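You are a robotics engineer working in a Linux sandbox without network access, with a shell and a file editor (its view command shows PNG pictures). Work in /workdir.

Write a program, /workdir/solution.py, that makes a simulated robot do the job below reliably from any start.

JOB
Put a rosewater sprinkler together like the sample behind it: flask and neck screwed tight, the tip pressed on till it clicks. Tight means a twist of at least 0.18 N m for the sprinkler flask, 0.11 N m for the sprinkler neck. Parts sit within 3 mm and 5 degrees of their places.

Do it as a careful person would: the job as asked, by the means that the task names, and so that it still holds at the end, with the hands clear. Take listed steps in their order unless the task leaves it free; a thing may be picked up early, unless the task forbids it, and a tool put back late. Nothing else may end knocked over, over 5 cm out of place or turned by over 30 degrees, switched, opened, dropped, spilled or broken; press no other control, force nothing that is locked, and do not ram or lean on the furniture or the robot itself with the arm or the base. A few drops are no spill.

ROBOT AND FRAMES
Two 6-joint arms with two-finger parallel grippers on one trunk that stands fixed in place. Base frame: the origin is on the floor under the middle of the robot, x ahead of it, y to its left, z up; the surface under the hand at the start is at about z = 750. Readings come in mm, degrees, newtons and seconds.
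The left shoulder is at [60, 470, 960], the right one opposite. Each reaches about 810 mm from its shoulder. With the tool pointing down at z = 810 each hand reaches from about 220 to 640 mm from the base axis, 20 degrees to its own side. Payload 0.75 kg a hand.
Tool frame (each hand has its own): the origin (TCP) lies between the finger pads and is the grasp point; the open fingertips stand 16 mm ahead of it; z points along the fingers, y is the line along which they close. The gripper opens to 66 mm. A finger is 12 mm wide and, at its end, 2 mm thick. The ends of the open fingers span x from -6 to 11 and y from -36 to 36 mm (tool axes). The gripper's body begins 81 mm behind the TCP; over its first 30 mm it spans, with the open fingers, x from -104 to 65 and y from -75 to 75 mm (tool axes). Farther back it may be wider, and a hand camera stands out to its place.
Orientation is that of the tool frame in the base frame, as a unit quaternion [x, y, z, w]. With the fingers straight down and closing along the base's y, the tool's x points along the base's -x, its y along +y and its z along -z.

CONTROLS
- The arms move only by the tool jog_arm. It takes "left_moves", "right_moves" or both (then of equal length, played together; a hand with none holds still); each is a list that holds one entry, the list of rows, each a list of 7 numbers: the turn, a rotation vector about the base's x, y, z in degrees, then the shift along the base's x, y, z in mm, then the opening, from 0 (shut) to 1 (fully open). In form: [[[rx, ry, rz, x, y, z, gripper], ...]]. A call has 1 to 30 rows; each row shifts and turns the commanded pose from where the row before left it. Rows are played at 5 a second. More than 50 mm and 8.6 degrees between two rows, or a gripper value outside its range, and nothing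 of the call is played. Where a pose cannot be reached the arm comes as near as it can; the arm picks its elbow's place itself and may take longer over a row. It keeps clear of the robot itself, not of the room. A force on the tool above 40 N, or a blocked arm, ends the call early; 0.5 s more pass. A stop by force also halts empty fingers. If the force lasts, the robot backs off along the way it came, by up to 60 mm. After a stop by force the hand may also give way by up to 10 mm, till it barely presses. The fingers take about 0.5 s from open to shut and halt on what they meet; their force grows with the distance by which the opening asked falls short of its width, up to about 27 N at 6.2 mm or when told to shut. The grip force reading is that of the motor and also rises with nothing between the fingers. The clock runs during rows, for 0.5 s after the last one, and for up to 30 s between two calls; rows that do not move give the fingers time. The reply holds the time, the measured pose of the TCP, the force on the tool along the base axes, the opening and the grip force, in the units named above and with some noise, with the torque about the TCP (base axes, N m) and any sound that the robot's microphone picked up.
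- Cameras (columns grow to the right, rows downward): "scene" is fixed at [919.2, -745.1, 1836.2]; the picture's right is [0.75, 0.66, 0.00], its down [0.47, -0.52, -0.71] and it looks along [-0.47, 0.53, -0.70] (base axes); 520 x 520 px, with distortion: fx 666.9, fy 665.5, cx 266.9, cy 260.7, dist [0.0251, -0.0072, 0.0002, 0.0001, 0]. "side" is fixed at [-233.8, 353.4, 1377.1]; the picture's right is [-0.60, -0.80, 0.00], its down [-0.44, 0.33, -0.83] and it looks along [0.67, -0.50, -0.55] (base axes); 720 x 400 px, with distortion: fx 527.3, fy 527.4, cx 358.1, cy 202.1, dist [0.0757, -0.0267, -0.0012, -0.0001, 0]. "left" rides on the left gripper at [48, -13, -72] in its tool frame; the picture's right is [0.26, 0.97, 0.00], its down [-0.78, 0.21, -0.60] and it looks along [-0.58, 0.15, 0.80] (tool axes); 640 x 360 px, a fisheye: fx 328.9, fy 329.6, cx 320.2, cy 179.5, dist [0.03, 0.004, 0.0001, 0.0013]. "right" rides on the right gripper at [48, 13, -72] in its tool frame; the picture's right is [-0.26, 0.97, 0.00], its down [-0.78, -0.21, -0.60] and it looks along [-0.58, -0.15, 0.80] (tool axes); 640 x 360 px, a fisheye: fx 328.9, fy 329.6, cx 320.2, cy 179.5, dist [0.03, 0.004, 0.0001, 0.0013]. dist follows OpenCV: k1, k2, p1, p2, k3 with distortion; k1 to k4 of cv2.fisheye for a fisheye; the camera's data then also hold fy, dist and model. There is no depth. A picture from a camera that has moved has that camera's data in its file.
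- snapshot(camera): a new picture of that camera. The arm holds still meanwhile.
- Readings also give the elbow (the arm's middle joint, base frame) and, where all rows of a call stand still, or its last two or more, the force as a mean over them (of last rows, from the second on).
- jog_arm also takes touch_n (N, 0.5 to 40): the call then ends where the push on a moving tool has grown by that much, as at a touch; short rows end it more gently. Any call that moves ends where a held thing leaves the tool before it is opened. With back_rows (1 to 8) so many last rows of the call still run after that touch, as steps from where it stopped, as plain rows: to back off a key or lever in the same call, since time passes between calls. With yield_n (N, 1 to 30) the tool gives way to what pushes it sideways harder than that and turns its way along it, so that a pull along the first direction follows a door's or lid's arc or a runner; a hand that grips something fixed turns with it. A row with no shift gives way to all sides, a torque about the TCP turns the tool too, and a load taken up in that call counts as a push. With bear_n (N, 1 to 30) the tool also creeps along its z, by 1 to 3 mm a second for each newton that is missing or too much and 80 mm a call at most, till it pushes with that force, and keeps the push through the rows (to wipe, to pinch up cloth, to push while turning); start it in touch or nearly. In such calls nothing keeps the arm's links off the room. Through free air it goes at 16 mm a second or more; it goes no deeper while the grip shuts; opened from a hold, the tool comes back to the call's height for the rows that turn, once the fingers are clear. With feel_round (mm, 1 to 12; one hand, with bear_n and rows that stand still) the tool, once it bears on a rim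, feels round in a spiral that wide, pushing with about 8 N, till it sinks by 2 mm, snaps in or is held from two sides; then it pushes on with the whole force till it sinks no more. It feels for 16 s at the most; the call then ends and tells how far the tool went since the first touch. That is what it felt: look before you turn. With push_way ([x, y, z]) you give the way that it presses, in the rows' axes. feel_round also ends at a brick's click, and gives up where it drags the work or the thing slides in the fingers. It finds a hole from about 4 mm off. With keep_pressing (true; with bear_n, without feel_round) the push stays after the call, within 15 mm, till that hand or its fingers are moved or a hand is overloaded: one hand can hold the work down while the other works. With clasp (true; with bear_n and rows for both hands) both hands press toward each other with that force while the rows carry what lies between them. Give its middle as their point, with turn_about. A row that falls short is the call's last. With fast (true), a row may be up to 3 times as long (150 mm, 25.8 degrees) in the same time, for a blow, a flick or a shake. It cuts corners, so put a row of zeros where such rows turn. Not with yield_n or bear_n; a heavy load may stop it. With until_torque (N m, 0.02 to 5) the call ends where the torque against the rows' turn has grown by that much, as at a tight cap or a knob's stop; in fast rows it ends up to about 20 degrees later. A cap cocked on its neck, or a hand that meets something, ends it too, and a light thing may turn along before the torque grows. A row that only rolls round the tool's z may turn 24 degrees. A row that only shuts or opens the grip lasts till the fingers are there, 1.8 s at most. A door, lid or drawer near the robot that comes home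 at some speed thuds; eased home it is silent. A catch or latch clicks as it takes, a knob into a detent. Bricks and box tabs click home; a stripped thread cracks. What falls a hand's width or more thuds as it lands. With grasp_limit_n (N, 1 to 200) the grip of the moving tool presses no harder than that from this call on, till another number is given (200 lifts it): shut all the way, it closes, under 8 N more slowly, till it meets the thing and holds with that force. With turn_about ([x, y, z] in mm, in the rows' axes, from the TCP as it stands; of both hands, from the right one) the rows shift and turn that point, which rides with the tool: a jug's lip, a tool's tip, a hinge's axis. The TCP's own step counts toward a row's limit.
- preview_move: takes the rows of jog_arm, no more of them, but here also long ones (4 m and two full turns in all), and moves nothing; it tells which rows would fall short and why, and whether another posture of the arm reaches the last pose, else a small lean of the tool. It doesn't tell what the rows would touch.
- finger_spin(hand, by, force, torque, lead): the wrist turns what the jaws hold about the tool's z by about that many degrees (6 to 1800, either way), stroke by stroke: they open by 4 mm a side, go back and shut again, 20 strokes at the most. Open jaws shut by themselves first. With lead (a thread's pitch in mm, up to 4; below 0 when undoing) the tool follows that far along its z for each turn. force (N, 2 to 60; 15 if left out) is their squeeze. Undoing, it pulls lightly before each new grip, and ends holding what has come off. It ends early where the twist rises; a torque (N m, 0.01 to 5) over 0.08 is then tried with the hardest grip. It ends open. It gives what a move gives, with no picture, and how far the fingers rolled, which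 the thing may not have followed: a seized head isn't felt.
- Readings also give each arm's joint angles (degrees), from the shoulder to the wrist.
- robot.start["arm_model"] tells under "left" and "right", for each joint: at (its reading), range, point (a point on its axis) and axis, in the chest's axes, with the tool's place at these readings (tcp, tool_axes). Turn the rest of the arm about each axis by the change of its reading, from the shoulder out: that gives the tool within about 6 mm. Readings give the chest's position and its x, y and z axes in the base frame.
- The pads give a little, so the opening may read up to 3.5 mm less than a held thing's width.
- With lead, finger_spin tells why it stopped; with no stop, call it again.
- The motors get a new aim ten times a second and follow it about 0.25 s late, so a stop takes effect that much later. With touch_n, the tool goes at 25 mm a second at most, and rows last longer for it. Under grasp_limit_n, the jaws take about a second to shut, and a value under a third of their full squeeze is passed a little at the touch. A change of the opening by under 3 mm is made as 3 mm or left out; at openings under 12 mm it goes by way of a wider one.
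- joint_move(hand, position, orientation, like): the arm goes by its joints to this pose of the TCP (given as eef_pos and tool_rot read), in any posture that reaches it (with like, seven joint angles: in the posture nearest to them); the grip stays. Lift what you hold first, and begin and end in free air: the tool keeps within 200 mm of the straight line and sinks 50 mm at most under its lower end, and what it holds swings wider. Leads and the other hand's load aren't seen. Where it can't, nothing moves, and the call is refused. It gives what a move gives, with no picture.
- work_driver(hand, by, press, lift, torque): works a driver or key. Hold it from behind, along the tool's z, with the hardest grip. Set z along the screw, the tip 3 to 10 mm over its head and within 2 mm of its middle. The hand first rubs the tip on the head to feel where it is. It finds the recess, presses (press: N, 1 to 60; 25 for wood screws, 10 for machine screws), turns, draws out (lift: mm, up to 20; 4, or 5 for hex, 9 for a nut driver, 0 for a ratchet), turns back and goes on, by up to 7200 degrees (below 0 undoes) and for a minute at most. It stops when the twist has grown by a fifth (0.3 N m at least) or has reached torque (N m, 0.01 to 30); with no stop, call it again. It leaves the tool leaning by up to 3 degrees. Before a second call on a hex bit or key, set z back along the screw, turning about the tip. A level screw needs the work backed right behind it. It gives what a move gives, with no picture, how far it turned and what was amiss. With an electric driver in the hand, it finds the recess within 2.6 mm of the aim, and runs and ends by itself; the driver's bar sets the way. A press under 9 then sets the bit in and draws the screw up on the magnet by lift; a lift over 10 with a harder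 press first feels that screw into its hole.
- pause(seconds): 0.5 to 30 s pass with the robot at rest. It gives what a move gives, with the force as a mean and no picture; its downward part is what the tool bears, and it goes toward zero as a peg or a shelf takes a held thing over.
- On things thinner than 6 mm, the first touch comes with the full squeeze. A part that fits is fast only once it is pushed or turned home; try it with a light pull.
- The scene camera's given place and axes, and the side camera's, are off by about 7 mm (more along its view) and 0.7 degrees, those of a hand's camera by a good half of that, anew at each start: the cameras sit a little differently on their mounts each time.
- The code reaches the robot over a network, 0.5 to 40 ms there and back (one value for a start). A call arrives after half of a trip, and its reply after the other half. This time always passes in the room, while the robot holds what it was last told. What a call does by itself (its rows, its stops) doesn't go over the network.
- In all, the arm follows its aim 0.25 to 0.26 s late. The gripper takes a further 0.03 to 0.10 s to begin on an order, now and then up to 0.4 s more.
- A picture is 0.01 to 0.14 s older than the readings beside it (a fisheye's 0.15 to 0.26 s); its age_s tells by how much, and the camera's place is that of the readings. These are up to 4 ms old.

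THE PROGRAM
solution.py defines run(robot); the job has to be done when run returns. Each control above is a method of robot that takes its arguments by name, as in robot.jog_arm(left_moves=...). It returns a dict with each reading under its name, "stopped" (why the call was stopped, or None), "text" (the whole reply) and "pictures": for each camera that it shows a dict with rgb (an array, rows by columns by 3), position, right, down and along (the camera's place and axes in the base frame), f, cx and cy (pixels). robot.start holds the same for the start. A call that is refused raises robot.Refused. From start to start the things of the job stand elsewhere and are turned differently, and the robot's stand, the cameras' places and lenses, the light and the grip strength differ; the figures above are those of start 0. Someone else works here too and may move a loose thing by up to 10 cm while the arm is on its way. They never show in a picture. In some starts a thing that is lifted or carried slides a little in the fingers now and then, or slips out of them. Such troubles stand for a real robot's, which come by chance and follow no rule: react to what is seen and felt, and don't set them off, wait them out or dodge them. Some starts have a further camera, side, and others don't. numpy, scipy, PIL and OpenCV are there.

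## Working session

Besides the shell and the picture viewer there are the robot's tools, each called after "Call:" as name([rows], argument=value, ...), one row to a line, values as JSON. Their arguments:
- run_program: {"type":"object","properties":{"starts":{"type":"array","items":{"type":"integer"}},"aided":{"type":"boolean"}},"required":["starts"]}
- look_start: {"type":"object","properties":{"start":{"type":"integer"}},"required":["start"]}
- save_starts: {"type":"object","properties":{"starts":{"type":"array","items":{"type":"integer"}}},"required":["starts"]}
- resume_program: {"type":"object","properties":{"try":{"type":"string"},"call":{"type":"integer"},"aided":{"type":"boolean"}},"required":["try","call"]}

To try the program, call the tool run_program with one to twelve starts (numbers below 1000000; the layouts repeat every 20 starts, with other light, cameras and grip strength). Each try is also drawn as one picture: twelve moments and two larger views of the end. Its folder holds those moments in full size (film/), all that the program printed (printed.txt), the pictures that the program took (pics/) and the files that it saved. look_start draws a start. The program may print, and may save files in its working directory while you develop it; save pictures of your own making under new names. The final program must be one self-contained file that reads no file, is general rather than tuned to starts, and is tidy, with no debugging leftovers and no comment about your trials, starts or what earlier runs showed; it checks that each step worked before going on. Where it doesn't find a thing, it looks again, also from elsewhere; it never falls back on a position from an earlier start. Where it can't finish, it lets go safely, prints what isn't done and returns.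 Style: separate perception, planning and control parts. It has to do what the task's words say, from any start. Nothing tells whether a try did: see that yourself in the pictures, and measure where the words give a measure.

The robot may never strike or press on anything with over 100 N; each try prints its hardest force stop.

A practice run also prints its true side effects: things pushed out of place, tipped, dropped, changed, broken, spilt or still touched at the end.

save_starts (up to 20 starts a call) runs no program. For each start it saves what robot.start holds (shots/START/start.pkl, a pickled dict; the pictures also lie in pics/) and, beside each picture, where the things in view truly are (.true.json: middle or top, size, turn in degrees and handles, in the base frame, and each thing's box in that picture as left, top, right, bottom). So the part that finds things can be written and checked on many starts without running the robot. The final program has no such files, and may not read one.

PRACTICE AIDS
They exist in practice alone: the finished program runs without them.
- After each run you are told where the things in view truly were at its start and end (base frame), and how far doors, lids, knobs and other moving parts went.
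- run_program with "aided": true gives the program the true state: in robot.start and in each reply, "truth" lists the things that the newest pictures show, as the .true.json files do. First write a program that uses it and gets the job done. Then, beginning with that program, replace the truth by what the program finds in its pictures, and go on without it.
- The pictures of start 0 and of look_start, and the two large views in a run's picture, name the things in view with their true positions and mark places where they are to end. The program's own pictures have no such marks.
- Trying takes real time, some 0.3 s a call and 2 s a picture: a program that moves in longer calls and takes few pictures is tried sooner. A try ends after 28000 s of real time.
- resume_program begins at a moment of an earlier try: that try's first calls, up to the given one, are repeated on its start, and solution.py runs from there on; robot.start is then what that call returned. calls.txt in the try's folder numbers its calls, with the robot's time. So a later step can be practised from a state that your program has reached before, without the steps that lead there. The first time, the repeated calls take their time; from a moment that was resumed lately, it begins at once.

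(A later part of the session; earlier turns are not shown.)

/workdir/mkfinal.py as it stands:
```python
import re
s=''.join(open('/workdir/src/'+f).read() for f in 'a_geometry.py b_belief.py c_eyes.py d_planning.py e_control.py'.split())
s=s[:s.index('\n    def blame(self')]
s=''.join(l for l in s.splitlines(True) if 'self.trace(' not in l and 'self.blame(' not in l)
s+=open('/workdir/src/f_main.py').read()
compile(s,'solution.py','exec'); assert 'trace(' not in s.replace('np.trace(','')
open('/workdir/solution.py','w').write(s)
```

```bash
cd /workdir && export OMP_NUM_THREADS=1 && python mkfinal.py && cp solution.py final_v5.py && wc -l solution.py && awk 'length>132' solution.py | wc -l && (python -m pyflakes solution.py 2>/dev/null || echo nopyflakes) && sed -n 1,430p solution.py
```

```text
2294 solution.py
0
nopyflakes
"""Puts a rosewater sprinkler together: foot, bead, flask, collar, neck, tip.

Perception (Picture, Belief, Eyes) fits the things' outlines to the hands' pictures, and so also learns how far the soft
arms truly lie from their readings. Planning (Room, Planner) chooses places, grips, views and ways. Control (Arm,
Assembler) carries out the steps, checks each one and starts afresh from a new survey when one has not worked.

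Lengths are in mm, angles in degrees, poses are 4 x 4 matrices in the base frame.
"""
from collections import Counter, namedtuple
from copy import copy
from itertools import islice, product

import cv2
import numpy as np
from scipy.spatial.transform import Rotation

HANDS = ("left", "right")
OTHER = {"left": "right", "right": "left"}
TABLE_Z = 750.0
TRUNK_FRONT, TRUNK_TOP = 180.0, 842.0
OPENING = 66.0
UP = np.array([0.0, 0.0, 1.0])
DEG = np.pi / 180


# ======================================================================== geometry

def turn(vector):
    """Rotation matrix of a rotation vector in degrees."""
    return cv2.Rodrigues(np.asarray(vector, float) * DEG)[0]


def turn_vector(rotation):
    return Rotation.from_matrix(rotation).as_rotvec() / DEG


def pose(position=(0, 0, 0), rotation=np.eye(3)):
    result = np.eye(4)
    result[:3, :3], result[:3, 3] = rotation, position
    return result


def inverse(frame):
    return pose(-frame[:3, 3] @ frame[:3, :3], frame[:3, :3].T)


def outward(frame, points):
    """Points given in a frame, in the axes that the frame itself is given in."""
    return np.asarray(points, float) @ frame[:3, :3].T + frame[:3, 3]


def inward(frame, points):
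    return (np.asarray(points, float) - frame[:3, 3]) @ frame[:3, :3]


def shifted(frame, shift):
    return pose(frame[:3, 3] + shift, frame[:3, :3])


def difference(goal, frame):
    """The turn and the shift that take a frame to a goal."""
    return np.r_[turn_vector(goal[:3, :3] @ frame[:3, :3].T), goal[:3, 3] - frame[:3, 3]]


def between(start, goal, step, turn_step):
    """Poses along the straight way from one pose to another, which is the last of them, at most these steps apart."""
    change = difference(goal, start)
    count = int(max(np.linalg.norm(change[3:]) / step, np.linalg.norm(change[:3]) / turn_step)) + 1
    return [pose(start[:3, 3] + share * change[3:], turn(share * change[:3]) @ start[:3, :3])
            for share in np.arange(1, count + 1) / count]


def unit(vectors):
    return vectors / (np.linalg.norm(vectors, axis=-1, keepdims=True) + 1e-12)


def angle_between(a, b):
    return np.arctan2(np.linalg.norm(np.cross(a, b)), np.dot(a, b)) / DEG


def rotation_onto(a, b):
    """The shortest rotation that takes direction a to direction b."""
    return turn(unit(np.cross(a, b)) * angle_between(a, b))


def bearing(vector):
    return np.arctan2(vector[1], vector[0]) / DEG


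def ramp(values, low, high):
    return np.clip((values - low) / (high - low), 0, 1)


def behind_trunk(eye, points):
    """Which points of the work area the robot's trunk, a wide platform, hides from an eye."""
    share = (TRUNK_FRONT - eye[0]) / np.maximum(points[..., 0] - eye[0], 1e-6)
    return (share > 0) & (eye[2] + share * (points[..., 2] - eye[2]) < TRUNK_TOP + 3)


class Lens:
    """A pinhole camera with distortion, or a fisheye."""

    def __init__(self, data):
        self.focal = np.array([data["f"], data.get("fy", data["f"])], float)
        self.centre = np.array([data["cx"], data["cy"]], float)
        self.k = np.array(data.get("dist", [0] * 5), float)
        self.fisheye = data.get("model") == "fisheye"
        self.size = np.array(data["rgb"].shape[1::-1])

    def project(self, points):
        k = self.k
        if self.fisheye:
            radius = np.hypot(points[..., 0], points[..., 1]) + 1e-12
            angle = np.arctan2(radius, points[..., 2])
            a2 = angle * angle
            scale = angle * (1 + a2 * (k[0] + a2 * (k[1] + a2 * (k[2] + a2 * k[3])))) / radius
            return points[..., :2] * scale[..., None] * self.focal + self.centre
        depth = np.maximum(points[..., 2], 1e-6)
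        x, y = points[..., 0] / depth, points[..., 1] / depth
        r2 = np.minimum(x * x + y * y, 2.0)
        scale = 1 + r2 * (k[0] + r2 * (k[1] + r2 * k[4]))
        plane = np.stack([x * scale + 2 * k[2] * x * y + k[3] * (r2 + 2 * x * x),
                          y * scale + k[2] * (r2 + 2 * y * y) + 2 * k[3] * x * y], -1)
        return plane * self.focal + self.centre

    def covers(self, pixels, margin=5):
        return ((pixels > margin) & (pixels < self.size - 1 - margin)).all(-1)


class Chain:
    """Kinematics of one arm. Twists are columns: the turn, then the shift of the origin.

    Joint angles are counted alike for both arms: the first about the vertical, the two rolls against the tool's z.
    """
    MOVING = [0, 1, 3, 4, 5, 6]

    def __init__(self, start, hand):
        model = start["arm_model"][hand]
        chest = pose(start["chest position"], np.array(start["chest axes"], float).T)
        tool_axes = Rotation.from_matrix(np.array(model["tool_axes"], float).T).as_matrix()
        self.tool = chest @ pose(model["tcp"], tool_axes)
        axes = unit(np.array(model["axis"], float)[self.MOVING] @ chest[:3, :3].T)
        self.points = outward(chest, np.array(model["point"])[self.MOVING])
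        self.signs = np.sign([axes[0] @ UP, 1, 1, axes[3] @ (self.points[2] - self.points[4]), 1, -axes[5] @ self.tool[:3, 2]])
        self.axes = axes * self.signs[:, None]
        self.limits = np.sort(np.array(model["range"], float)[self.MOVING] * self.signs[:, None])
        self.zero = self.from_reading(model["at"])
        self.shoulder = self.points[1]

    def from_reading(self, angles):
        return np.array(angles, float)[self.MOVING] * self.signs

    def to_reading(self, joints):
        return np.insert(joints * self.signs, 2, 0.0).tolist()

    def links(self, joints):
        """How far each link has moved from the model's posture."""
        frames, frame = [], np.eye(4)
        for point, axis, angle in zip(self.points, self.axes, joints - self.zero):
            rotation = turn(axis * angle)
            frame = frame @ pose(point - rotation @ point, rotation)
            frames.append(frame)
        return np.array(frames)

    def forward(self, joints):
        return self.links(joints)[-1] @ self.tool

    def forward_twists(self, joints):
        frames = self.links(joints)
        axes = np.einsum("nij,nj->ni", frames[:, :3, :3], self.axes) * DEG
        points = np.einsum("nij,nj->ni", frames[:, :3, :3], self.points) + frames[:, :3, 3]
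        return frames[-1] @ self.tool, np.vstack([axes.T, np.cross(points, axes).T])

    def forward_rates(self, joints):
        """The tool's pose, and its turn and the shift of its point for a degree of each joint."""
        tool, twists = self.forward_twists(joints)
        return tool, np.vstack([twists[:3] / DEG, twists[3:] + np.cross(twists[:3].T, tool[:3, 3]).T])

    def solve(self, goal, seed):
        """Joint angles near the seed that give the pose, or None."""
        joints = np.array(seed, float)
        for _ in range(40):
            tool, rates = self.forward_rates(joints)
            error = difference(goal, tool)
            if np.abs(error).max() < 1e-3:
                return joints
            step = np.linalg.solve(rates.T @ rates + 1e-4 * np.eye(6), rates.T @ error)
            joints += step * min(1.0, 20 / np.abs(step).max())
        return None

    def refine(self, joints, read):
        """The joint angles that agree best with the rounded readings of both the joints and the tool's pose."""
        tool, rates = self.forward_rates(joints)
        weights = np.array([0.5, 0.5, 0.5, 0.4, 0.4, 0.4])
        return joints + np.linalg.solve(np.eye(6) + rates.T * weights @ rates, rates.T * weights @ difference(read, tool))


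# ======================================================================== shapes

FELT, WOOD, BRASS, COPPER, ENAMEL, RUBBER = range(6)
LIMB, CREASE = 0, 1


def circle(radius, step, start=0.0):
    """Outward directions and tangents about a step apart on a level circle, from a start in radians."""
    count = max(8, int(2 * np.pi * radius / step))
    angles = start + (np.arange(count) + 0.5) / count * 2 * np.pi
    cos, sin, zero = np.cos(angles), np.sin(angles), np.zeros(count)
    return np.c_[cos, sin, zero], np.c_[-sin, cos, zero]


class Edges:
    """Sampled edges: points, tangents, directions out of the material, kind, material, weight."""

    def __init__(self):
        self.pieces = []

    def add(self, points, tangents, normals, kind, material, weight=1.0):
        count = len(points)
        self.pieces.append((points, np.broadcast_to(tangents, (count, 3)), np.broadcast_to(normals, (count, 3)),
                            np.broadcast_to(kind, count), np.full(count, material), np.full(count, weight)))

    def arrays(self):
        return [np.concatenate(column) for column in zip(*self.pieces)]


class Lathe:
    """A solid of revolution; its profile (radius, height) runs from the bottom to the top.

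    A bore is the radius of a hole right through it, a socket that of a hole in its bottom alone.
    """

    def __init__(self, material, profile, bore=None, socket=None):
        self.material, self.bore, self.socket = material, bore, socket
        self.profile = np.array(profile, float)
        self.radius, self.height = self.profile.max(0)
        heights = np.linspace(0, self.height, int(self.height / 9) + 2)
        self.skin = np.vstack([circle(r, 12)[0] * r + z * UP for z in heights for r in [self.radius_at(z)]])
        self.rings = np.array([circle(16.0, 2 * np.pi)[0] * r + z * UP for r, z in self.profile])
        self.heart = circle(1.0, 1.0)[0] * self.radius / 2 + self.profile[self.profile[:, 0].argmax(), 1] * UP
        thirds = np.linspace(0, self.height, 4)
        self.boxes = np.array([[[-r, -r, a], [r, r, b]] for a, b in zip(thirds, thirds[1:])
                               for r in [max(map(self.radius_at, np.linspace(a, b, 5)))]])

    def radius_at(self, height):
        return float(np.interp(height, self.profile[:, 1], self.profile[:, 0]))

    def edges(self, eye, step):
        corners = np.vstack([[0, 0], self.profile, [0, self.height]])
        spans = np.diff(corners, axis=0)
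        lengths = np.linalg.norm(spans, axis=1)
        faces = np.c_[spans[:, 1], -spans[:, 0]] / lengths[:, None]
        toward = np.arctan2(eye[1], eye[0])
        swing = faces[:, 0] * (np.hypot(eye[0], eye[1]) + 1e-6)
        level = faces[:, 1] * (eye[2] - corners[:-1, 1]) - faces[:, 0] * corners[:-1, 0]
        edges = Edges()
        for i in np.flatnonzero(np.abs(level) < np.abs(swing)):
            count = max(1, round(lengths[i] / step))
            along = corners[i] + ((np.arange(count) + 0.5) / count)[:, None] * spans[i]
            for side in (1, -1):
                angle = toward + side * np.arccos(-level[i] / swing[i])
                plane = np.array([[np.cos(angle), np.sin(angle), 0], UP])
                edges.add(along @ plane, spans[i] @ plane / lengths[i], faces[i] @ plane, LIMB, self.material)
        for i in range(1, len(corners) - 1):
            bend = np.arctan2(spans[i - 1, 0] * spans[i, 1] - spans[i - 1, 1] * spans[i, 0], spans[i - 1] @ spans[i])
            if bend <= 0:
                continue
            radial, tangent = circle(corners[i, 0], step, toward)
            facing = radial[:, 0] * np.cos(toward) + radial[:, 1] * np.sin(toward)
            below, above = (swing[j] * facing + level[j] > 0 for j in (i - 1, i))
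            crease = below & above
            keep = (below != above) | (crease & (bend > 1.0))
            normal = np.where(crease[:, None], [1.0, 0.0], faces[i - 1] + faces[i])
            edges.add((corners[i, 0] * radial + corners[i, 1] * UP)[keep], tangent[keep],
                      (normal[:, :1] * radial + normal[:, 1:] * UP)[keep], crease[keep].astype(int), self.material)
        for hole, height, facing in ((self.bore, self.height, eye[2] > self.height), (self.socket, 0.0, eye[2] < 0)):
            if hole and facing:
                radial, tangent = circle(hole, step, toward)
                edges.add(hole * radial + height * UP, tangent, -radial, CREASE, self.material)
        return edges.arrays()

    def hides(self, eye, points, grow):
        """Which of the points lie behind this solid, grown by so much, as seen from the eye."""
        rays = eye - points
        reach = np.linalg.norm(rays, axis=1, keepdims=True)
        rays = rays / reach
        rising = np.diff(self.profile[:, 1]) > 0.05
        (r0, z0), (r1, z1) = self.profile[:-1][rising].T, self.profile[1:][rising].T
        dz = np.where(np.abs(rays[:, 2:]) < 1e-6, 1e-6, rays[:, 2:])
        enter, leave = (z0 + 0.02 - points[:, 2:]) / dz, (z1 - 0.02 - points[:, 2:]) / dz
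        near, far = np.maximum(np.minimum(enter, leave), 0.6), np.minimum(np.maximum(enter, leave), reach)
        slope = (r1 - r0) / (z1 - z0)
        radius, growth = r0 + grow + slope * (points[:, 2:] - z0), slope * dz
        a = (rays[:, :2] ** 2).sum(1, keepdims=True) - growth ** 2
        b = (points[:, :2] * rays[:, :2]).sum(1, keepdims=True) - radius * growth
        c = (points[:, :2] ** 2).sum(1, keepdims=True) - radius ** 2
        deepest = np.clip(-b / np.maximum(a, 1e-9), near, far)
        inside = np.min([a * t * t + 2 * b * t + c for t in (near, far, deepest)], axis=0) < 0
        return ((near < far) & inside).any(1)


class Board:
    """A wooden tray lined with felt; pegs maps each part to its place along the tray and its height."""
    material, height, rim, felt_z = FELT, 10.5, 5.64, 11.4

    def __init__(self, length, pegs):
        self.half, self.pegs = np.array([length / 2, 44.9]), pegs
        self.radius = np.linalg.norm(self.half)
        self.corners = np.array([[1, -1], [1, 1], [-1, 1], [-1, -1.0]]) * self.half
        self.skin = np.array([[along, 0, 29.0] for along, _ in pegs.values()])
        self.heart = np.array([turn(UP * angle) @ [28, 0, self.felt_z] for angle in range(0, 360, 45)])

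    def edges(self, eye, step):
        corners = np.array([[1, -1], [1, 1], [-1, 1], [-1, -1], [1, -1.0]])
        edges = Edges()
        for a, b in zip(corners[:-1], corners[1:]):
            normal = (a + b) / 2
            facing = eye[:2] @ normal > self.half @ np.abs(normal)
            lines = [(self.half - self.rim, self.felt_z, LIMB, FELT, 1.0),
                     (self.half, self.height, CREASE if facing else LIMB, WOOD, 1.0)]
            if facing:
                lines.append((self.half, 0.0, LIMB, WOOD, 0.3))
            for half, height, kind, material, weight in lines:
                count = max(3, int(np.linalg.norm((b - a) * half) / step / 2))
                along = (np.arange(count) + 0.5) / count * 0.94 + 0.03
                edges.add(np.c_[(a + along[:, None] * (b - a)) * half, np.full(count, height)],
                          np.r_[(b - a) / 2, 0], np.r_[normal, 0], kind, material, weight)
        return edges.arrays()

    def hides(self, eye, points, grow):
        rays = eye - points
        rays = np.where(np.abs(rays) < 1e-9, 1e-9, rays)
        low = (np.r_[0.3 - self.half, 0] - points) / rays
        high = (np.r_[self.half - 0.3, self.height - 0.3] - points) / rays
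        return np.maximum(np.minimum(low, high).max(1), 0) < np.minimum(np.maximum(low, high).min(1), 1)


class Fingers:
    """The edges of both fingers that their hand's camera sees against the room."""
    CORNERS = np.array([[-1.14, 0.02, 15.38], [8.65, 0.56, 16.86], [-22.86, 6.09, -45.0], [15.82, 17.56, -20.0]])
    LINES = ((0, 1, 0.15, 0.85), (0, 2, 0.04, 1.0), (1, 3, 0.04, 1.0))
    SMALLEST_GAP = 33.0

    def __init__(self, gap):
        self.gap = gap

    def edges(self, eye, step):
        edges = Edges()
        for side in (1, -1):
            corners = (self.CORNERS + [0, self.gap / 2, 0]) * [1, side, 1]
            for a, b, first, last in self.LINES:
                span = corners[b] - corners[a]
                along = np.linspace(first, last, max(2, int(np.linalg.norm(span) / step / 1.5)))
                normal = unit(np.cross(span, corners[a] - eye))
                normal *= np.sign(normal @ (corners[a] - corners.mean(0)))
                edges.add(corners[a] + along[:, None] * span, unit(span), normal, LIMB, RUBBER)
        return edges.arrays()

    def hides(self, eye, points):
        rays, hidden = unit(points - eye), np.zeros(len(points), bool)
        for side in (1, -1):
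            corners = (self.CORNERS + [0, self.gap / 2, 0]) * [1, side, 1]
            behind = np.maximum(points[:, 1] * side, eye[1] * side) > self.gap / 2
            for a, b, _, _ in self.LINES:
                normal = unit(np.cross(corners[b] - corners[a], corners[a] - eye))
                behind &= rays @ normal * np.sign(normal @ (corners[a] - corners.mean(0))) < 0.012
            hidden |= behind
        return hidden


SHAPES = {
    "foot": Lathe(BRASS, [(35.5, 0), (36.6, 1.8), (36.6, 5), (35.4, 7.9), (25.6, 12.7), (15.9, 18.1), (11, 24.1),
                          (9.5, 28.6), (8.9, 34.8), (12.1, 41.6), (12.1, 42.2), (3.8, 42.2), (3.8, 65.1), (3.1, 67)]),
    "bead": Lathe(COPPER, [(9.6, 0), (15, 5.6), (15.1, 6.9), (14.4, 9.6), (9.5, 14.1)], bore=4.7),
    "flask": Lathe(BRASS, [(10.8, 0), (10.8, 4.5), (17.7, 9.2), (25.1, 17.5), (27.1, 22), (29.1, 35.1), (27.7, 44.4),
                           (24.9, 52.5), (16.2, 62.8), (11.7, 67.3), (12.9, 72.5), (4.6, 72.5), (4.6, 90), (4.1, 92)]),
    "collar": Lathe(ENAMEL, [(11.1, 0), (19.1, 3.3), (20.3, 5.7), (20.1, 7.9), (11.4, 11)], bore=5.7),
    "neck": Lathe(BRASS, [(11.2, 0), (12.1, 5.9), (10.8, 14.1), (7.8, 21.6), (7.4, 40.1), (5.9, 82.5), (8, 87),
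                          (8, 90), (4, 90), (4, 97.6), (3.1, 99.1)]),
    "tip": Lathe(BRASS, [(8.1, 0), (8.1, 4.2), (13, 11.2), (14.1, 16.7), (12.9, 22.6), (7.9, 26.8), (3.3, 28)], socket=4.1),
    "small board": Board(170.0, {"collar": (-45, 20), "flask": (45, 12)}),
    "long board": Board(180.0, {"neck": (-60, 12), "bead": (0, 20), "tip": (60, 12)}),
}
BOARDS = ("small board", "long board")
STANDING = (*BOARDS, "sample", "foot")
TIP_HOLES = np.vstack([circle(radius, 0.6)[0] * radius + height * UP
                       for radius, height in ((10.8, 24.4), (7.1, 27.0), (2.15, 28.0), (0.0, 28.0))])

# A grip is a height over a part's bottom, the part's width there, and where between the fingers (tool axes) that height is to lie.
# A part has room to slide where it lies deep in the fingers; the tip lies less deep, as pressing drives it inward.
Grip = namedtuple("Grip", "height width seat", defaults=((0.0, 0.0, 9.5),))
# For a screwed part: the grip to turn it, the twist to reach (N m), and the push (N) that keeps the foot from turning along.
Thread = namedtuple("Thread", "grip twist push")
# How much too high, and how far askew, a part may rest when it has been put on.
Play = namedtuple("Play", "height lean")
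SLIDING, SCREWED, PRESSED = Play(5.0, 20.0), Play(2.0, 4.0), Play(1.5, 6.5)
# What a part goes onto, the height of its bottom over that of its base when merely put on and when home, the grip to carry it.
Part = namedtuple("Part", "base loose home carry play thread", defaults=(None, None))
PARTS = {
    "foot": Part(None, 0.0, 0.0, Grip(39.0, 24.2)),
    "bead": Part("foot", 42.2, 42.2, Grip(6.5, 30.2, (2.0, 0.0, 9.2)), SLIDING),
    "flask": Part("foot", 59.9, 56.3, Grip(35.0, 58.2, (0.0, 0.0, 3.5)), SCREWED, Thread(Grip(35.0, 58.2), 0.18, 7.0)),
    "collar": Part("flask", 72.5, 72.5, Grip(6.5, 40.6, (2.0, 0.0, 8.3)), SLIDING),
    "neck": Part("flask", 87.6, 83.5, Grip(33.0, 15.5), SCREWED, Thread(Grip(11.0, 24.2), 0.11, 2.0)),
    "tip": Part("neck", 96.5, 90.0, Grip(16.7, 28.2, (2.0, 0.0, 10.0)), PRESSED),
}


def whole_sprinkler():
    """The shape of all parts put together."""
    bottoms, profile = {None: 0.0}, []
    for name, part in PARTS.items():
        bottoms[name] = bottoms[part.base] + part.home
        own = SHAPES[name].profile + [0, bottoms[name]]
        profile = [point for point in profile if point[1] <= own[0, 1] + 0.01 and point[0] > 5] + list(own)
    return Lathe(BRASS, profile)


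SHAPES["sample"] = whole_sprinkler()


class Setback(Exception):
    """A step did not work out; it may be tried again after a new look at things."""


# ======================================================================== perception: pictures

class Picture:
    """A picture with its colours sorted into materials, and with the robot's own parts masked."""
```

Call:
run_program(starts=[80,81,82,83,84,85,86,87,88,89])

```text
start 80: the program ran to its end; ended at 865 s after 529 calls; force stops 0; side effects: none; picture: runs/076_start80/film.png
truly, at the start (base frame, mm): sprinkler foot middle [413.0, 56.0, 783.0], turned 80.0 degrees; copper bead middle [344.0, -173.0, 777.0], turned 89.0 degrees; green petal collar middle [376.0, 181.0, 775.0], turned 82.0 degrees; sprinkler flask middle [388.0, 270.0, 808.0], turned 82.0 degrees; sprinkler neck middle [343.0, -233.0, 811.0], turned 89.0 degrees; pierced sprinkler tip middle [344.0, -113.0, 776.0], turned 89.0 degrees; small peg board middle [382.0, 226.0, 764.0], turned -98.0 degrees; long peg board middle [344.0, -173.0, 764.0], turned -91.0 degrees; water jug middle [400.0, -400.0, 855.0], turned -70.0 degrees; sample sign middle [511.0, 53.0, 769.0], turned -65.0 degrees; sample sprinkler middle [674.0, 107.0, 879.0], turned 65.0 degrees
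truly, at the end (base frame, mm): sprinkler foot middle [358.0, 54.0, 783.0], turned 84.0 degrees; copper bead middle [358.0, 54.0, 799.0], turned -167.0 degrees; green petal collar middle [359.0, 54.0, 883.0], turned 0.0 degrees; sprinkler flask middle [358.0, 54.0, 852.0], turned 48.0 degrees; sprinkler neck middle [358.0, 54.0, 938.0], turned 171.0 degrees; pierced sprinkler tip middle [358.0, 54.0, 993.0], turned 99.0 degrees; water jug middle [400.0, -400.0, 855.0], turned -70.0 degrees; small peg board middle [382.0, 226.0, 764.0], turned -98.0 degrees; long peg board middle [344.0, -173.0, 764.0], turned -91.0 degrees
The flask is screwed tight with about 0.27 N m.
The neck is screwed tight with about 0.15 N m.
The tip has clicked home.
The sprinkler is put together.

start 81: the program ran to its end; ended at 878 s after 552 calls; force stops 0; side effects: none; picture: runs/076_start81/film.png
truly, at the start (base frame, mm): sprinkler foot middle [459.0, 1.0, 783.0], turned 78.0 degrees; copper bead middle [362.0, -175.0, 777.0], turned 117.0 degrees; green petal collar middle [389.0, 184.0, 775.0], turned 70.0 degrees; sprinkler flask middle [420.0, 269.0, 808.0], turned 70.0 degrees; sprinkler neck middle [389.0, -228.0, 811.0], turned 117.0 degrees; pierced sprinkler tip middle [335.0, -121.0, 776.0], turned 117.0 degrees; small peg board middle [404.0, 227.0, 764.0], turned -110.0 degrees; long peg board middle [362.0, -175.0, 764.0], turned -63.0 degrees; water jug middle [400.0, -400.0, 855.0], turned -70.0 degrees; sample sign middle [582.0, 54.0, 769.0], turned -120.0 degrees; sample sprinkler middle [629.0, 205.0, 879.0], turned 91.0 degrees
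truly, at the end (base frame, mm): sprinkler foot middle [356.0, 53.0, 783.0], turned 73.0 degrees; copper bead middle [357.0, 53.0, 799.0], turned -165.0 degrees; green petal collar middle [357.0, 53.0, 883.0], turned 47.0 degrees; sprinkler flask middle [356.0, 53.0, 852.0], turned 64.0 degrees; sprinkler neck middle [356.0, 53.0, 938.0], turned -141.0 degrees; pierced sprinkler tip middle [356.0, 53.0, 993.0], turned 107.0 degrees; water jug middle [400.0, -400.0, 855.0], turned -70.0 degrees; long peg board middle [362.0, -173.0, 764.0], turned -63.0 degrees; small peg board middle [404.0, 227.0, 764.0], turned -110.0 degrees
The flask is screwed tight with about 0.29 N m.
The neck is screwed tight with about 0.18 N m.
The tip has clicked home.
The sprinkler is put together.

start 82: the program ran to its end; ended at 934 s after 608 calls; force stops 0; side effects: none; picture: runs/076_start82/film.png
truly, at the start (base frame, mm): sprinkler foot middle [459.0, 79.0, 783.0], turned 96.0 degrees; copper bead middle [368.0, -118.0, 777.0], turned 117.0 degrees; green petal collar middle [406.0, 200.0, 775.0], turned 77.0 degrees; sprinkler flask middle [427.0, 288.0, 808.0], turned 77.0 degrees; sprinkler neck middle [395.0, -172.0, 811.0], turned 117.0 degrees; pierced sprinkler tip middle [341.0, -64.0, 776.0], turned 117.0 degrees; long peg board middle [368.0, -118.0, 764.0], turned -63.0 degrees; water jug middle [400.0, -350.0, 855.0], turned -70.0 degrees; small peg board middle [417.0, 244.0, 764.0], turned -103.0 degrees; sample sprinkler middle [592.0, 290.0, 879.0], turned 84.0 degrees; sample sign middle [534.0, 130.0, 769.0], turned -80.0 degrees
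truly, at the end (base frame, mm): sprinkler foot middle [326.0, 65.0, 783.0], turned 117.0 degrees; copper bead middle [326.0, 65.0, 799.0], turned -156.0 degrees; green petal collar middle [326.0, 65.0, 883.0], turned 31.0 degrees; sprinkler flask middle [326.0, 65.0, 852.0], turned 36.0 degrees; sprinkler neck middle [326.0, 65.0, 938.0], turned -164.0 degrees; pierced sprinkler tip middle [326.0, 65.0, 993.0], turned 141.0 degrees; water jug middle [400.0, -350.0, 855.0], turned -70.0 degrees; small peg board middle [416.0, 244.0, 764.0], turned -103.0 degrees; long peg board middle [368.0, -118.0, 764.0], turned -64.0 degrees; sample sprinkler middle [592.0, 290.0, 879.0], turned 84.0 degrees
The flask is screwed tight with about 0.27 N m.
The neck is screwed tight with about 0.18 N m.
The tip has clicked home.
The sprinkler is put together.

start 83: the program ran to its end; ended at 861 s after 541 calls; force stops 0; side effects: none; picture: runs/076_start83/film.png
truly, at the start (base frame, mm): sprinkler foot middle [429.0, -29.0, 783.0], turned 103.0 degrees; copper bead middle [374.0, -192.0, 777.0], turned 96.0 degrees; green petal collar middle [332.0, 81.0, 775.0], turned 83.0 degrees; sprinkler flask middle [343.0, 171.0, 808.0], turned 83.0 degrees; sprinkler neck middle [380.0, -251.0, 811.0], turned 96.0 degrees; pierced sprinkler tip middle [368.0, -132.0, 776.0], turned 96.0 degrees; small peg board middle [338.0, 126.0, 764.0], turned -97.0 degrees; long peg board middle [374.0, -192.0, 764.0], turned -84.0 degrees; water jug middle [400.0, -450.0, 855.0], turned -70.0 degrees; sample sign middle [556.0, 58.0, 769.0], turned -68.0 degrees; sample sprinkler middle [654.0, 84.0, 879.0], turned 120.0 degrees
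truly, at the end (base frame, mm): sprinkler foot middle [313.0, -46.0, 783.0], turned 47.0 degrees; copper bead middle [313.0, -46.0, 799.0], turned -172.0 degrees; green petal collar middle [313.0, -46.0, 883.0], turned 71.0 degrees; sprinkler flask middle [313.0, -46.0, 852.0], turned 24.0 degrees; sprinkler neck middle [313.0, -46.0, 938.0], turned 23.0 degrees; pierced sprinkler tip middle [313.0, -46.0, 993.0], turned 48.0 degrees; water jug middle [400.0, -450.0, 855.0], turned -70.0 degrees; long peg board middle [374.0, -192.0, 764.0], turned -84.0 degrees; small peg board middle [338.0, 126.0, 764.0], turned -97.0 degrees
The flask is screwed tight with about 0.29 N m.
The neck is screwed tight with about 0.18 N m.
The tip has clicked home.
The sprinkler is put together.

start 84: the program ran to its end; ended at 888 s after 543 calls; force stops 0; side effects: none; picture: runs/076_start84/film.png
truly, at the start (base frame, mm): sprinkler foot middle [462.0, -33.0, 783.0], turned 68.0 degrees; copper bead middle [350.0, -214.0, 777.0], turned 111.0 degrees; green petal collar middle [382.0, 145.0, 775.0], turned 57.0 degrees; sprinkler flask middle [431.0, 221.0, 808.0], turned 57.0 degrees; sprinkler neck middle [372.0, -270.0, 811.0], turned 111.0 degrees; pierced sprinkler tip middle [328.0, -159.0, 776.0], turned 111.0 degrees; small peg board middle [407.0, 183.0, 764.0], turned -123.0 degrees; sample sign middle [527.0, 163.0, 769.0], turned -95.0 degrees; long peg board middle [350.0, -214.0, 764.0], turned -69.0 degrees; water jug middle [400.0, -450.0, 855.0], turned -70.0 degrees; sample sprinkler middle [670.0, 55.0, 879.0], turned 70.0 degrees
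truly, at the end (base frame, mm): sprinkler foot middle [340.0, -36.0, 783.0], turned 17.0 degrees; copper bead middle [341.0, -36.0, 799.0], turned -175.0 degrees; green petal collar middle [340.0, -36.0, 883.0], turned 15.0 degrees; sprinkler flask middle [340.0, -36.0, 852.0], turned 6.0 degrees; sprinkler neck middle [340.0, -36.0, 938.0], turned 37.0 degrees; pierced sprinkler tip middle [340.0, -36.0, 993.0], turned 160.0 degrees; water jug middle [400.0, -450.0, 855.0], turned -70.0 degrees; long peg board middle [351.0, -214.0, 764.0], turned -68.0 degrees; small peg board middle [407.0, 183.0, 764.0], turned -123.0 degrees; sample sign middle [527.0, 163.0, 769.0], turned -95.0 degrees
The flask is screwed tight with about 0.27 N m.
The neck is screwed tight with about 0.17 N m.
The tip has clicked home.
The sprinkler is put together.

start 85: the program ran to its end; ended at 947 s after 638 calls; force stops 0; side effects: none; picture: runs/076_start85/film.png
truly, at the start (base frame, mm): sprinkler foot middle [413.0, -7.0, 783.0], turned 55.0 degrees; copper bead middle [452.0, -173.0, 777.0], turned 100.0 degrees; green petal collar middle [454.0, 113.0, 775.0], turned 87.0 degrees; sprinkler flask middle [459.0, 203.0, 808.0], turned 87.0 degrees; sprinkler neck middle [462.0, -232.0, 811.0], turned 100.0 degrees; pierced sprinkler tip middle [442.0, -114.0, 776.0], turned 100.0 degrees; small peg board middle [456.0, 158.0, 764.0], turned -93.0 degrees; sample sign middle [548.0, 106.0, 769.0], turned -83.0 degrees; water jug middle [400.0, -450.0, 855.0], turned -70.0 degrees; long peg board middle [452.0, -173.0, 764.0], turned -80.0 degrees; sample sprinkler middle [652.0, 87.0, 879.0], turned 67.0 degrees; white paper wrapper middle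 [721.0, 172.0, 751.0], its own corners [[725.0, 147.0, 750.0], [744.0, 182.0, 750.0], [717.0, 197.0, 750.0], [699.0, 161.0, 750.0]], 100% lying open; red and green broom middle [765.0, -121.0, 774.0], turned 16.0 degrees; lid middle [571.0, 493.0, 772.0], turned 58.0 degrees; black oil bottle middle [614.0, 466.0, 772.0], turned 58.0 degrees
truly, at the end (base frame, mm): sprinkler foot middle [335.0, -38.0, 783.0], turned 49.0 degrees; copper bead middle [335.0, -38.0, 799.0], turned -151.0 degrees; green petal collar middle [335.0, -38.0, 883.0], turned 71.0 degrees; sprinkler flask middle [335.0, -38.0, 852.0], turned -13.0 degrees; sprinkler neck middle [335.0, -38.0, 938.0], turned 35.0 degrees; pierced sprinkler tip middle [335.0, -38.0, 993.0], turned 114.0 degrees; water jug middle [400.0, -450.0, 855.0], turned -70.0 degrees; long peg board middle [451.0, -173.0, 764.0], turned -81.0 degrees; small peg board middle [456.0, 158.0, 764.0], turned -93.0 degrees
The flask is screwed tight with about 0.27 N m.
The neck is screwed tight with about 0.16 N m.
The tip has clicked home.
The sprinkler is put together.

start 86: the program ran to its end; ended at 871 s after 534 calls; force stops 0; side effects: none; picture: runs/076_start86/film.png
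truly, at the start (base frame, mm): sprinkler foot middle [417.0, 101.0, 783.0], turned 80.0 degrees; copper bead middle [433.0, -69.0, 777.0], turned 94.0 degrees; green petal collar middle [332.0, 236.0, 775.0], turned 54.0 degrees; sprinkler flask middle [385.0, 309.0, 808.0], turned 54.0 degrees; sprinkler neck middle [437.0, -129.0, 811.0], turned 94.0 degrees; pierced sprinkler tip middle [428.0, -9.0, 776.0], turned 94.0 degrees; long peg board middle [433.0, -69.0, 764.0], turned -86.0 degrees; water jug middle [400.0, -300.0, 855.0], turned -70.0 degrees; small peg board middle [358.0, 273.0, 764.0], turned -126.0 degrees; sample sign middle [551.0, 272.0, 769.0], turned -80.0 degrees; sample sprinkler middle [683.0, 199.0, 879.0], turned 119.0 degrees
truly, at the end (base frame, mm): sprinkler foot middle [334.0, 69.0, 783.0], turned 65.0 degrees; copper bead middle [333.0, 69.0, 799.0], turned -155.0 degrees; green petal collar middle [335.0, 69.0, 883.0], turned 23.0 degrees; sprinkler flask middle [334.0, 69.0, 852.0], turned 20.0 degrees; sprinkler neck middle [334.0, 69.0, 938.0], turned 108.0 degrees; pierced sprinkler tip middle [334.0, 69.0, 993.0], turned 106.0 degrees; water jug middle [400.0, -300.0, 855.0], turned -70.0 degrees; small peg board middle [358.0, 273.0, 764.0], turned -126.0 degrees; sample sign middle [551.0, 272.0, 769.0], turned -80.0 degrees; long peg board middle [433.0, -68.0, 764.0], turned -85.0 degrees
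The flask is screwed tight with about 0.28 N m.
The neck is screwed tight with about 0.18 N m.
The tip has clicked home.
The sprinkler is put together.

start 87: the program ran to its end; ended at 875 s after 557 calls; force stops 0; side effects: none; picture: runs/076_start87/film.png
truly, at the start (base frame, mm): sprinkler foot middle [410.0, 49.0, 783.0], turned 68.0 degrees; copper bead middle [347.0, -108.0, 777.0], turned 93.0 degrees; green petal collar middle [324.0, 192.0, 775.0], turned 98.0 degrees; sprinkler flask middle [312.0, 281.0, 808.0], turned 98.0 degrees; sprinkler neck middle [350.0, -168.0, 811.0], turned 93.0 degrees; pierced sprinkler tip middle [344.0, -48.0, 776.0], turned 93.0 degrees; sample sprinkler middle [518.0, 255.0, 879.0], turned 94.0 degrees; small peg board middle [318.0, 237.0, 764.0], turned -82.0 degrees; long peg board middle [347.0, -108.0, 764.0], turned -87.0 degrees; sample sign middle [547.0, 79.0, 769.0], turned -111.0 degrees; water jug middle [350.0, -400.0, 855.0], turned -70.0 degrees; white paper wrapper middle [671.0, 222.0, 751.0], its own corners [[675.0, 197.0, 750.0], [694.0, 233.0, 750.0], [667.0, 247.0, 750.0], [649.0, 212.0, 750.0]], 100% lying open; red and green broom middle [715.0, -71.0, 774.0], turned 16.0 degrees; black oil bottle middle [563.0, 516.0, 772.0], turned 58.0 degrees; lid middle [521.0, 543.0, 772.0], turned 58.0 degrees
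truly, at the end (base frame, mm): sprinkler foot middle [311.0, 71.0, 783.0], turned 61.0 degrees; copper bead middle [312.0, 71.0, 799.0], turned -174.0 degrees; green petal collar middle [312.0, 72.0, 883.0], turned 21.0 degrees; sprinkler flask middle [311.0, 71.0, 852.0], turned 31.0 degrees; sprinkler neck middle [311.0, 72.0, 938.0], turned -147.0 degrees; pierced sprinkler tip middle [311.0, 72.0, 993.0], turned 38.0 degrees; water jug middle [350.0, -400.0, 855.0], turned -70.0 degrees; small peg board middle [318.0, 237.0, 764.0], turned -82.0 degrees; sample sprinkler middle [518.0, 255.0, 879.0], turned 94.0 degrees; long peg board middle [347.0, -107.0, 764.0], turned -87.0 degrees
The flask is screwed tight with about 0.29 N m.
The neck is screwed tight with about 0.18 N m.
The tip has clicked home.
The sprinkler is put together.

start 88: the program ran to its end; ended at 1195 s after 740 calls; force stops 0; side effects: none; picture: runs/076_start88/film.png
truly, at the start (base frame, mm): sprinkler foot middle [569.0, 9.0, 783.0], turned 86.0 degrees; copper bead middle [518.0, -178.0, 777.0], turned 128.0 degrees; green petal collar middle [447.0, 102.0, 775.0], turned 95.0 degrees; sprinkler flask middle [440.0, 192.0, 808.0], turned 95.0 degrees; sprinkler neck middle [555.0, -225.0, 811.0], turned 128.0 degrees; pierced sprinkler tip middle [480.0, -131.0, 776.0], turned 128.0 degrees; small peg board middle [443.0, 147.0, 764.0], turned -85.0 degrees; long peg board middle [518.0, -178.0, 764.0], turned -52.0 degrees; water jug middle [500.0, -450.0, 855.0], turned -70.0 degrees
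truly, at the end (base frame, mm): sprinkler foot middle [418.0, -63.0, 783.0], turned 13.0 degrees; copper bead middle [418.0, -63.0, 799.0], turned 147.0 degrees; green petal collar middle [418.0, -64.0, 883.0], turned 39.0 degrees; sprinkler flask middle [418.0, -63.0, 852.0], turned -43.0 degrees; sprinkler neck middle [418.0, -63.0, 938.0], turned -1.0 degrees; pierced sprinkler tip middle [418.0, -63.0, 993.0], turned 56.0 degrees; water jug middle [500.0, -450.0, 855.0], turned -70.0 degrees; small peg board middle [444.0, 147.0, 764.0], turned -86.0 degrees; long peg board middle [515.0, -179.0, 764.0], turned -53.0 degrees
Setback: the left hand has no proper grip on the flask.
The flask is screwed tight with about 0.27 N m.
The neck is screwed tight with about 0.17 N m.
The tip has clicked home.
The sprinkler is put together.

start 89: the program ran to its end; ended at 1879 s after 899 calls; force stops 0; side effects: none; picture: runs/076_start89/film.png
truly, at the start (base frame, mm): sprinkler foot middle [402.0, 141.0, 783.0], turned 70.0 degrees; copper bead middle [401.0, -61.0, 777.0], turned 81.0 degrees; green petal collar middle [391.0, 270.0, 775.0], turned 91.0 degrees; sprinkler flask middle [389.0, 360.0, 808.0], turned 91.0 degrees; sprinkler neck middle [391.0, -120.0, 811.0], turned 81.0 degrees; pierced sprinkler tip middle [410.0, -2.0, 776.0], turned 81.0 degrees; long peg board middle [401.0, -61.0, 764.0], turned -99.0 degrees; water jug middle [350.0, -300.0, 855.0], turned -70.0 degrees; small peg board middle [390.0, 315.0, 764.0], turned -89.0 degrees; sample sprinkler middle [573.0, 327.0, 879.0], turned 113.0 degrees; sample sign middle [526.0, 193.0, 769.0], turned -104.0 degrees
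truly, at the end (base frame, mm): sprinkler foot middle [326.0, 89.0, 783.0], turned -6.0 degrees; copper bead middle [326.0, 89.0, 799.0], turned 79.0 degrees; green petal collar middle [327.0, 90.0, 883.0], turned -3.0 degrees; sprinkler flask middle [326.0, 89.0, 852.0], turned -22.0 degrees; sprinkler neck middle [326.0, 89.0, 938.0], turned 71.0 degrees; pierced sprinkler tip middle [326.0, 89.0, 993.0], turned 92.0 degrees; water jug middle [350.0, -300.0, 855.0], turned -70.0 degrees; small peg board middle [390.0, 316.0, 764.0], turned -89.0 degrees; sample sprinkler middle [573.0, 327.0, 879.0], turned 113.0 degrees; long peg board middle [399.0, -59.0, 764.0], turned -100.0 degrees; sample sign middle [526.0, 193.0, 769.0], turned -104.0 degrees
Setback: the left arm was stopped: stopped in row 30 (left hand): the held thing left the tool; the commanded pose is now the measured one.
Setback: the left arm was stopped: stopped in row 9 (left hand): the held thing left the tool; the commanded pose is now the measured one.
Setback: the left arm was stopped: stopped in row 5 (left hand): the held thing left the tool; the commanded pose is now the measured one.
The flask is screwed tight with about 0.28 N m.
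Setback: the left arm was stopped: stopped in row 14 (left hand): the held thing left the tool; the commanded pose is now the measured one.
The neck is screwed tight with about 0.21 N m.
The tip has clicked home.
The sprinkler is put together.
```

View /workdir/runs/076_start89/film.png

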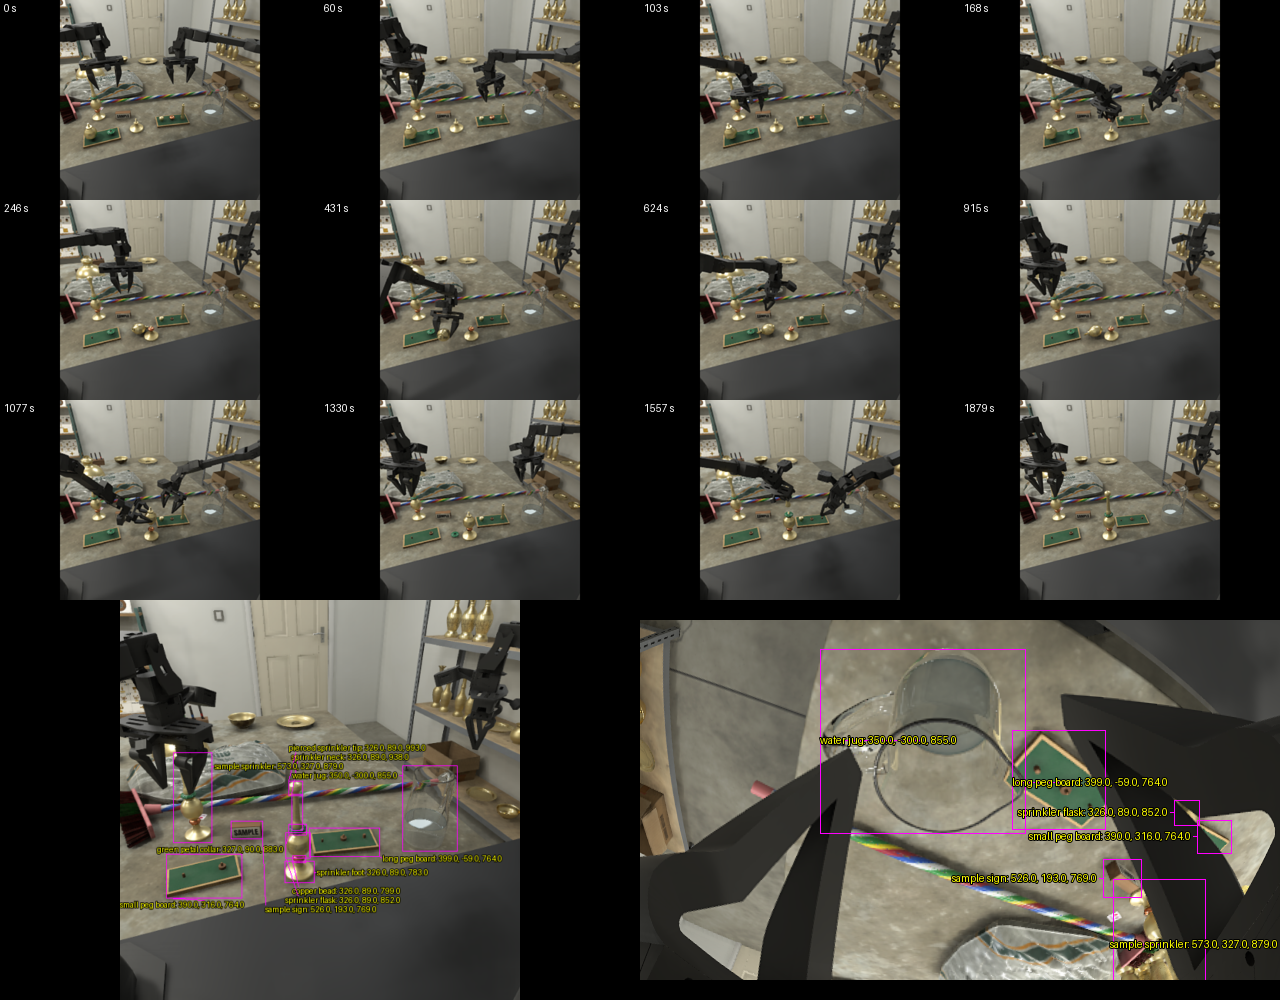

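View /workdir/runs/076_start88/film.png

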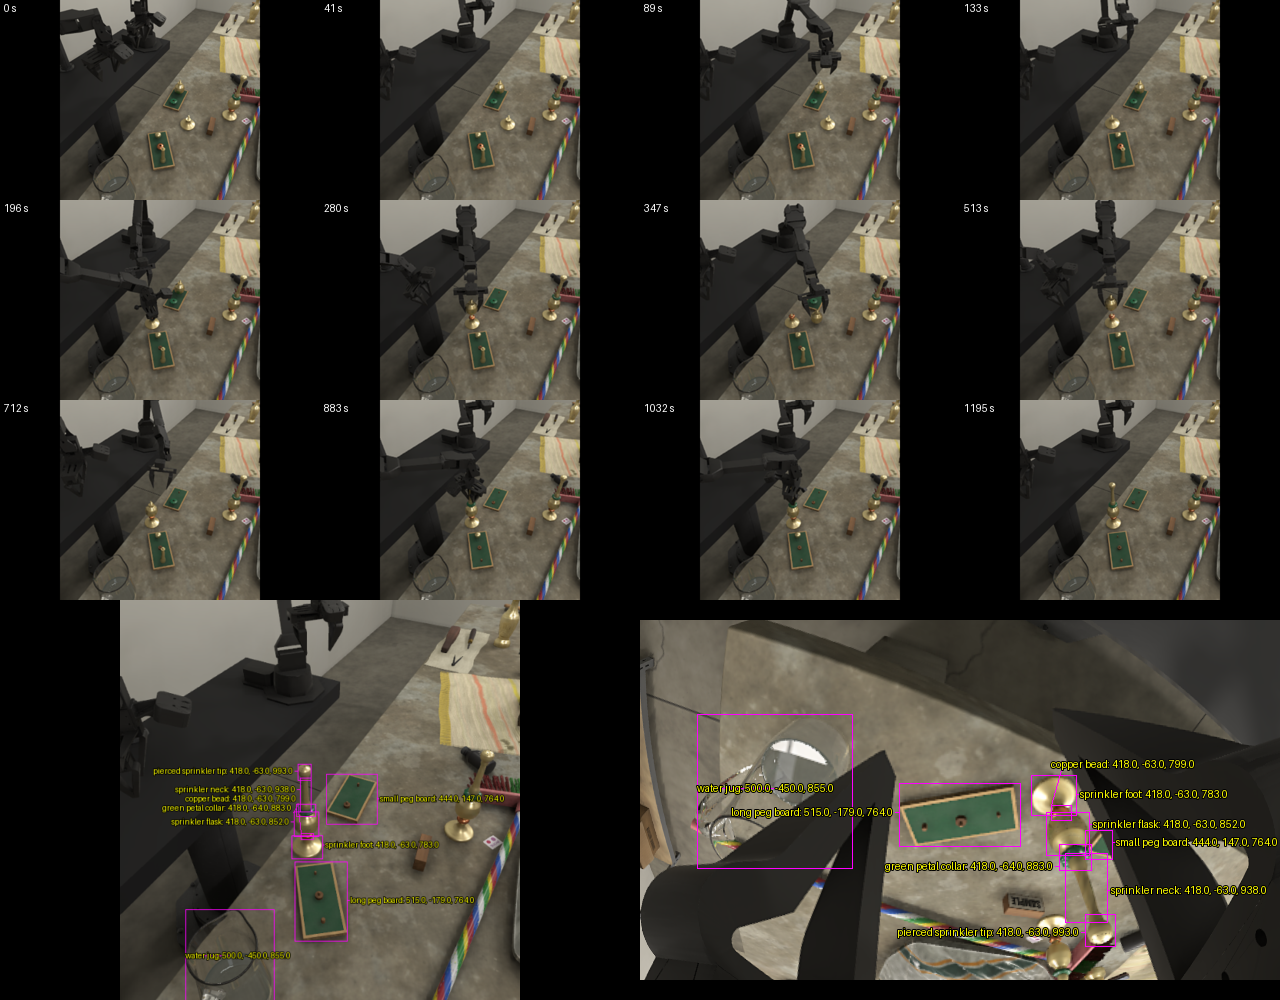

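```bash
cd /workdir && ls runs/076_start89 && cat runs/076_start89/printed.txt && head -5 runs/076_start89/calls.txt | cut -c1-250 && grep -n -i "left the tool\|stopped\|thud\|crack" runs/076_start8*/calls.txt | cut -c1-220 | head -60
```

```text
calls.txt
film
film.png
pics
printed.txt
solution.py
Setback: the left arm was stopped: stopped in row 30 (left hand): the held thing left the tool; the commanded pose is now the measured one.
Setback: the left arm was stopped: stopped in row 9 (left hand): the held thing left the tool; the commanded pose is now the measured one.
Setback: the left arm was stopped: stopped in row 5 (left hand): the held thing left the tool; the commanded pose is now the measured one.
The flask is screwed tight with about 0.28 N m.
Setback: the left arm was stopped: stopped in row 14 (left hand): the held thing left the tool; the commanded pose is now the measured one.
The neck is screwed tight with about 0.21 N m.
The tip has clicked home.
The sprinkler is put together.
1 1.2 s joint_move
2 3.0 s joint_move
3 7.6 s jog_arm
4 7.7 s snapshot
5 15.1 s jog_arm
```

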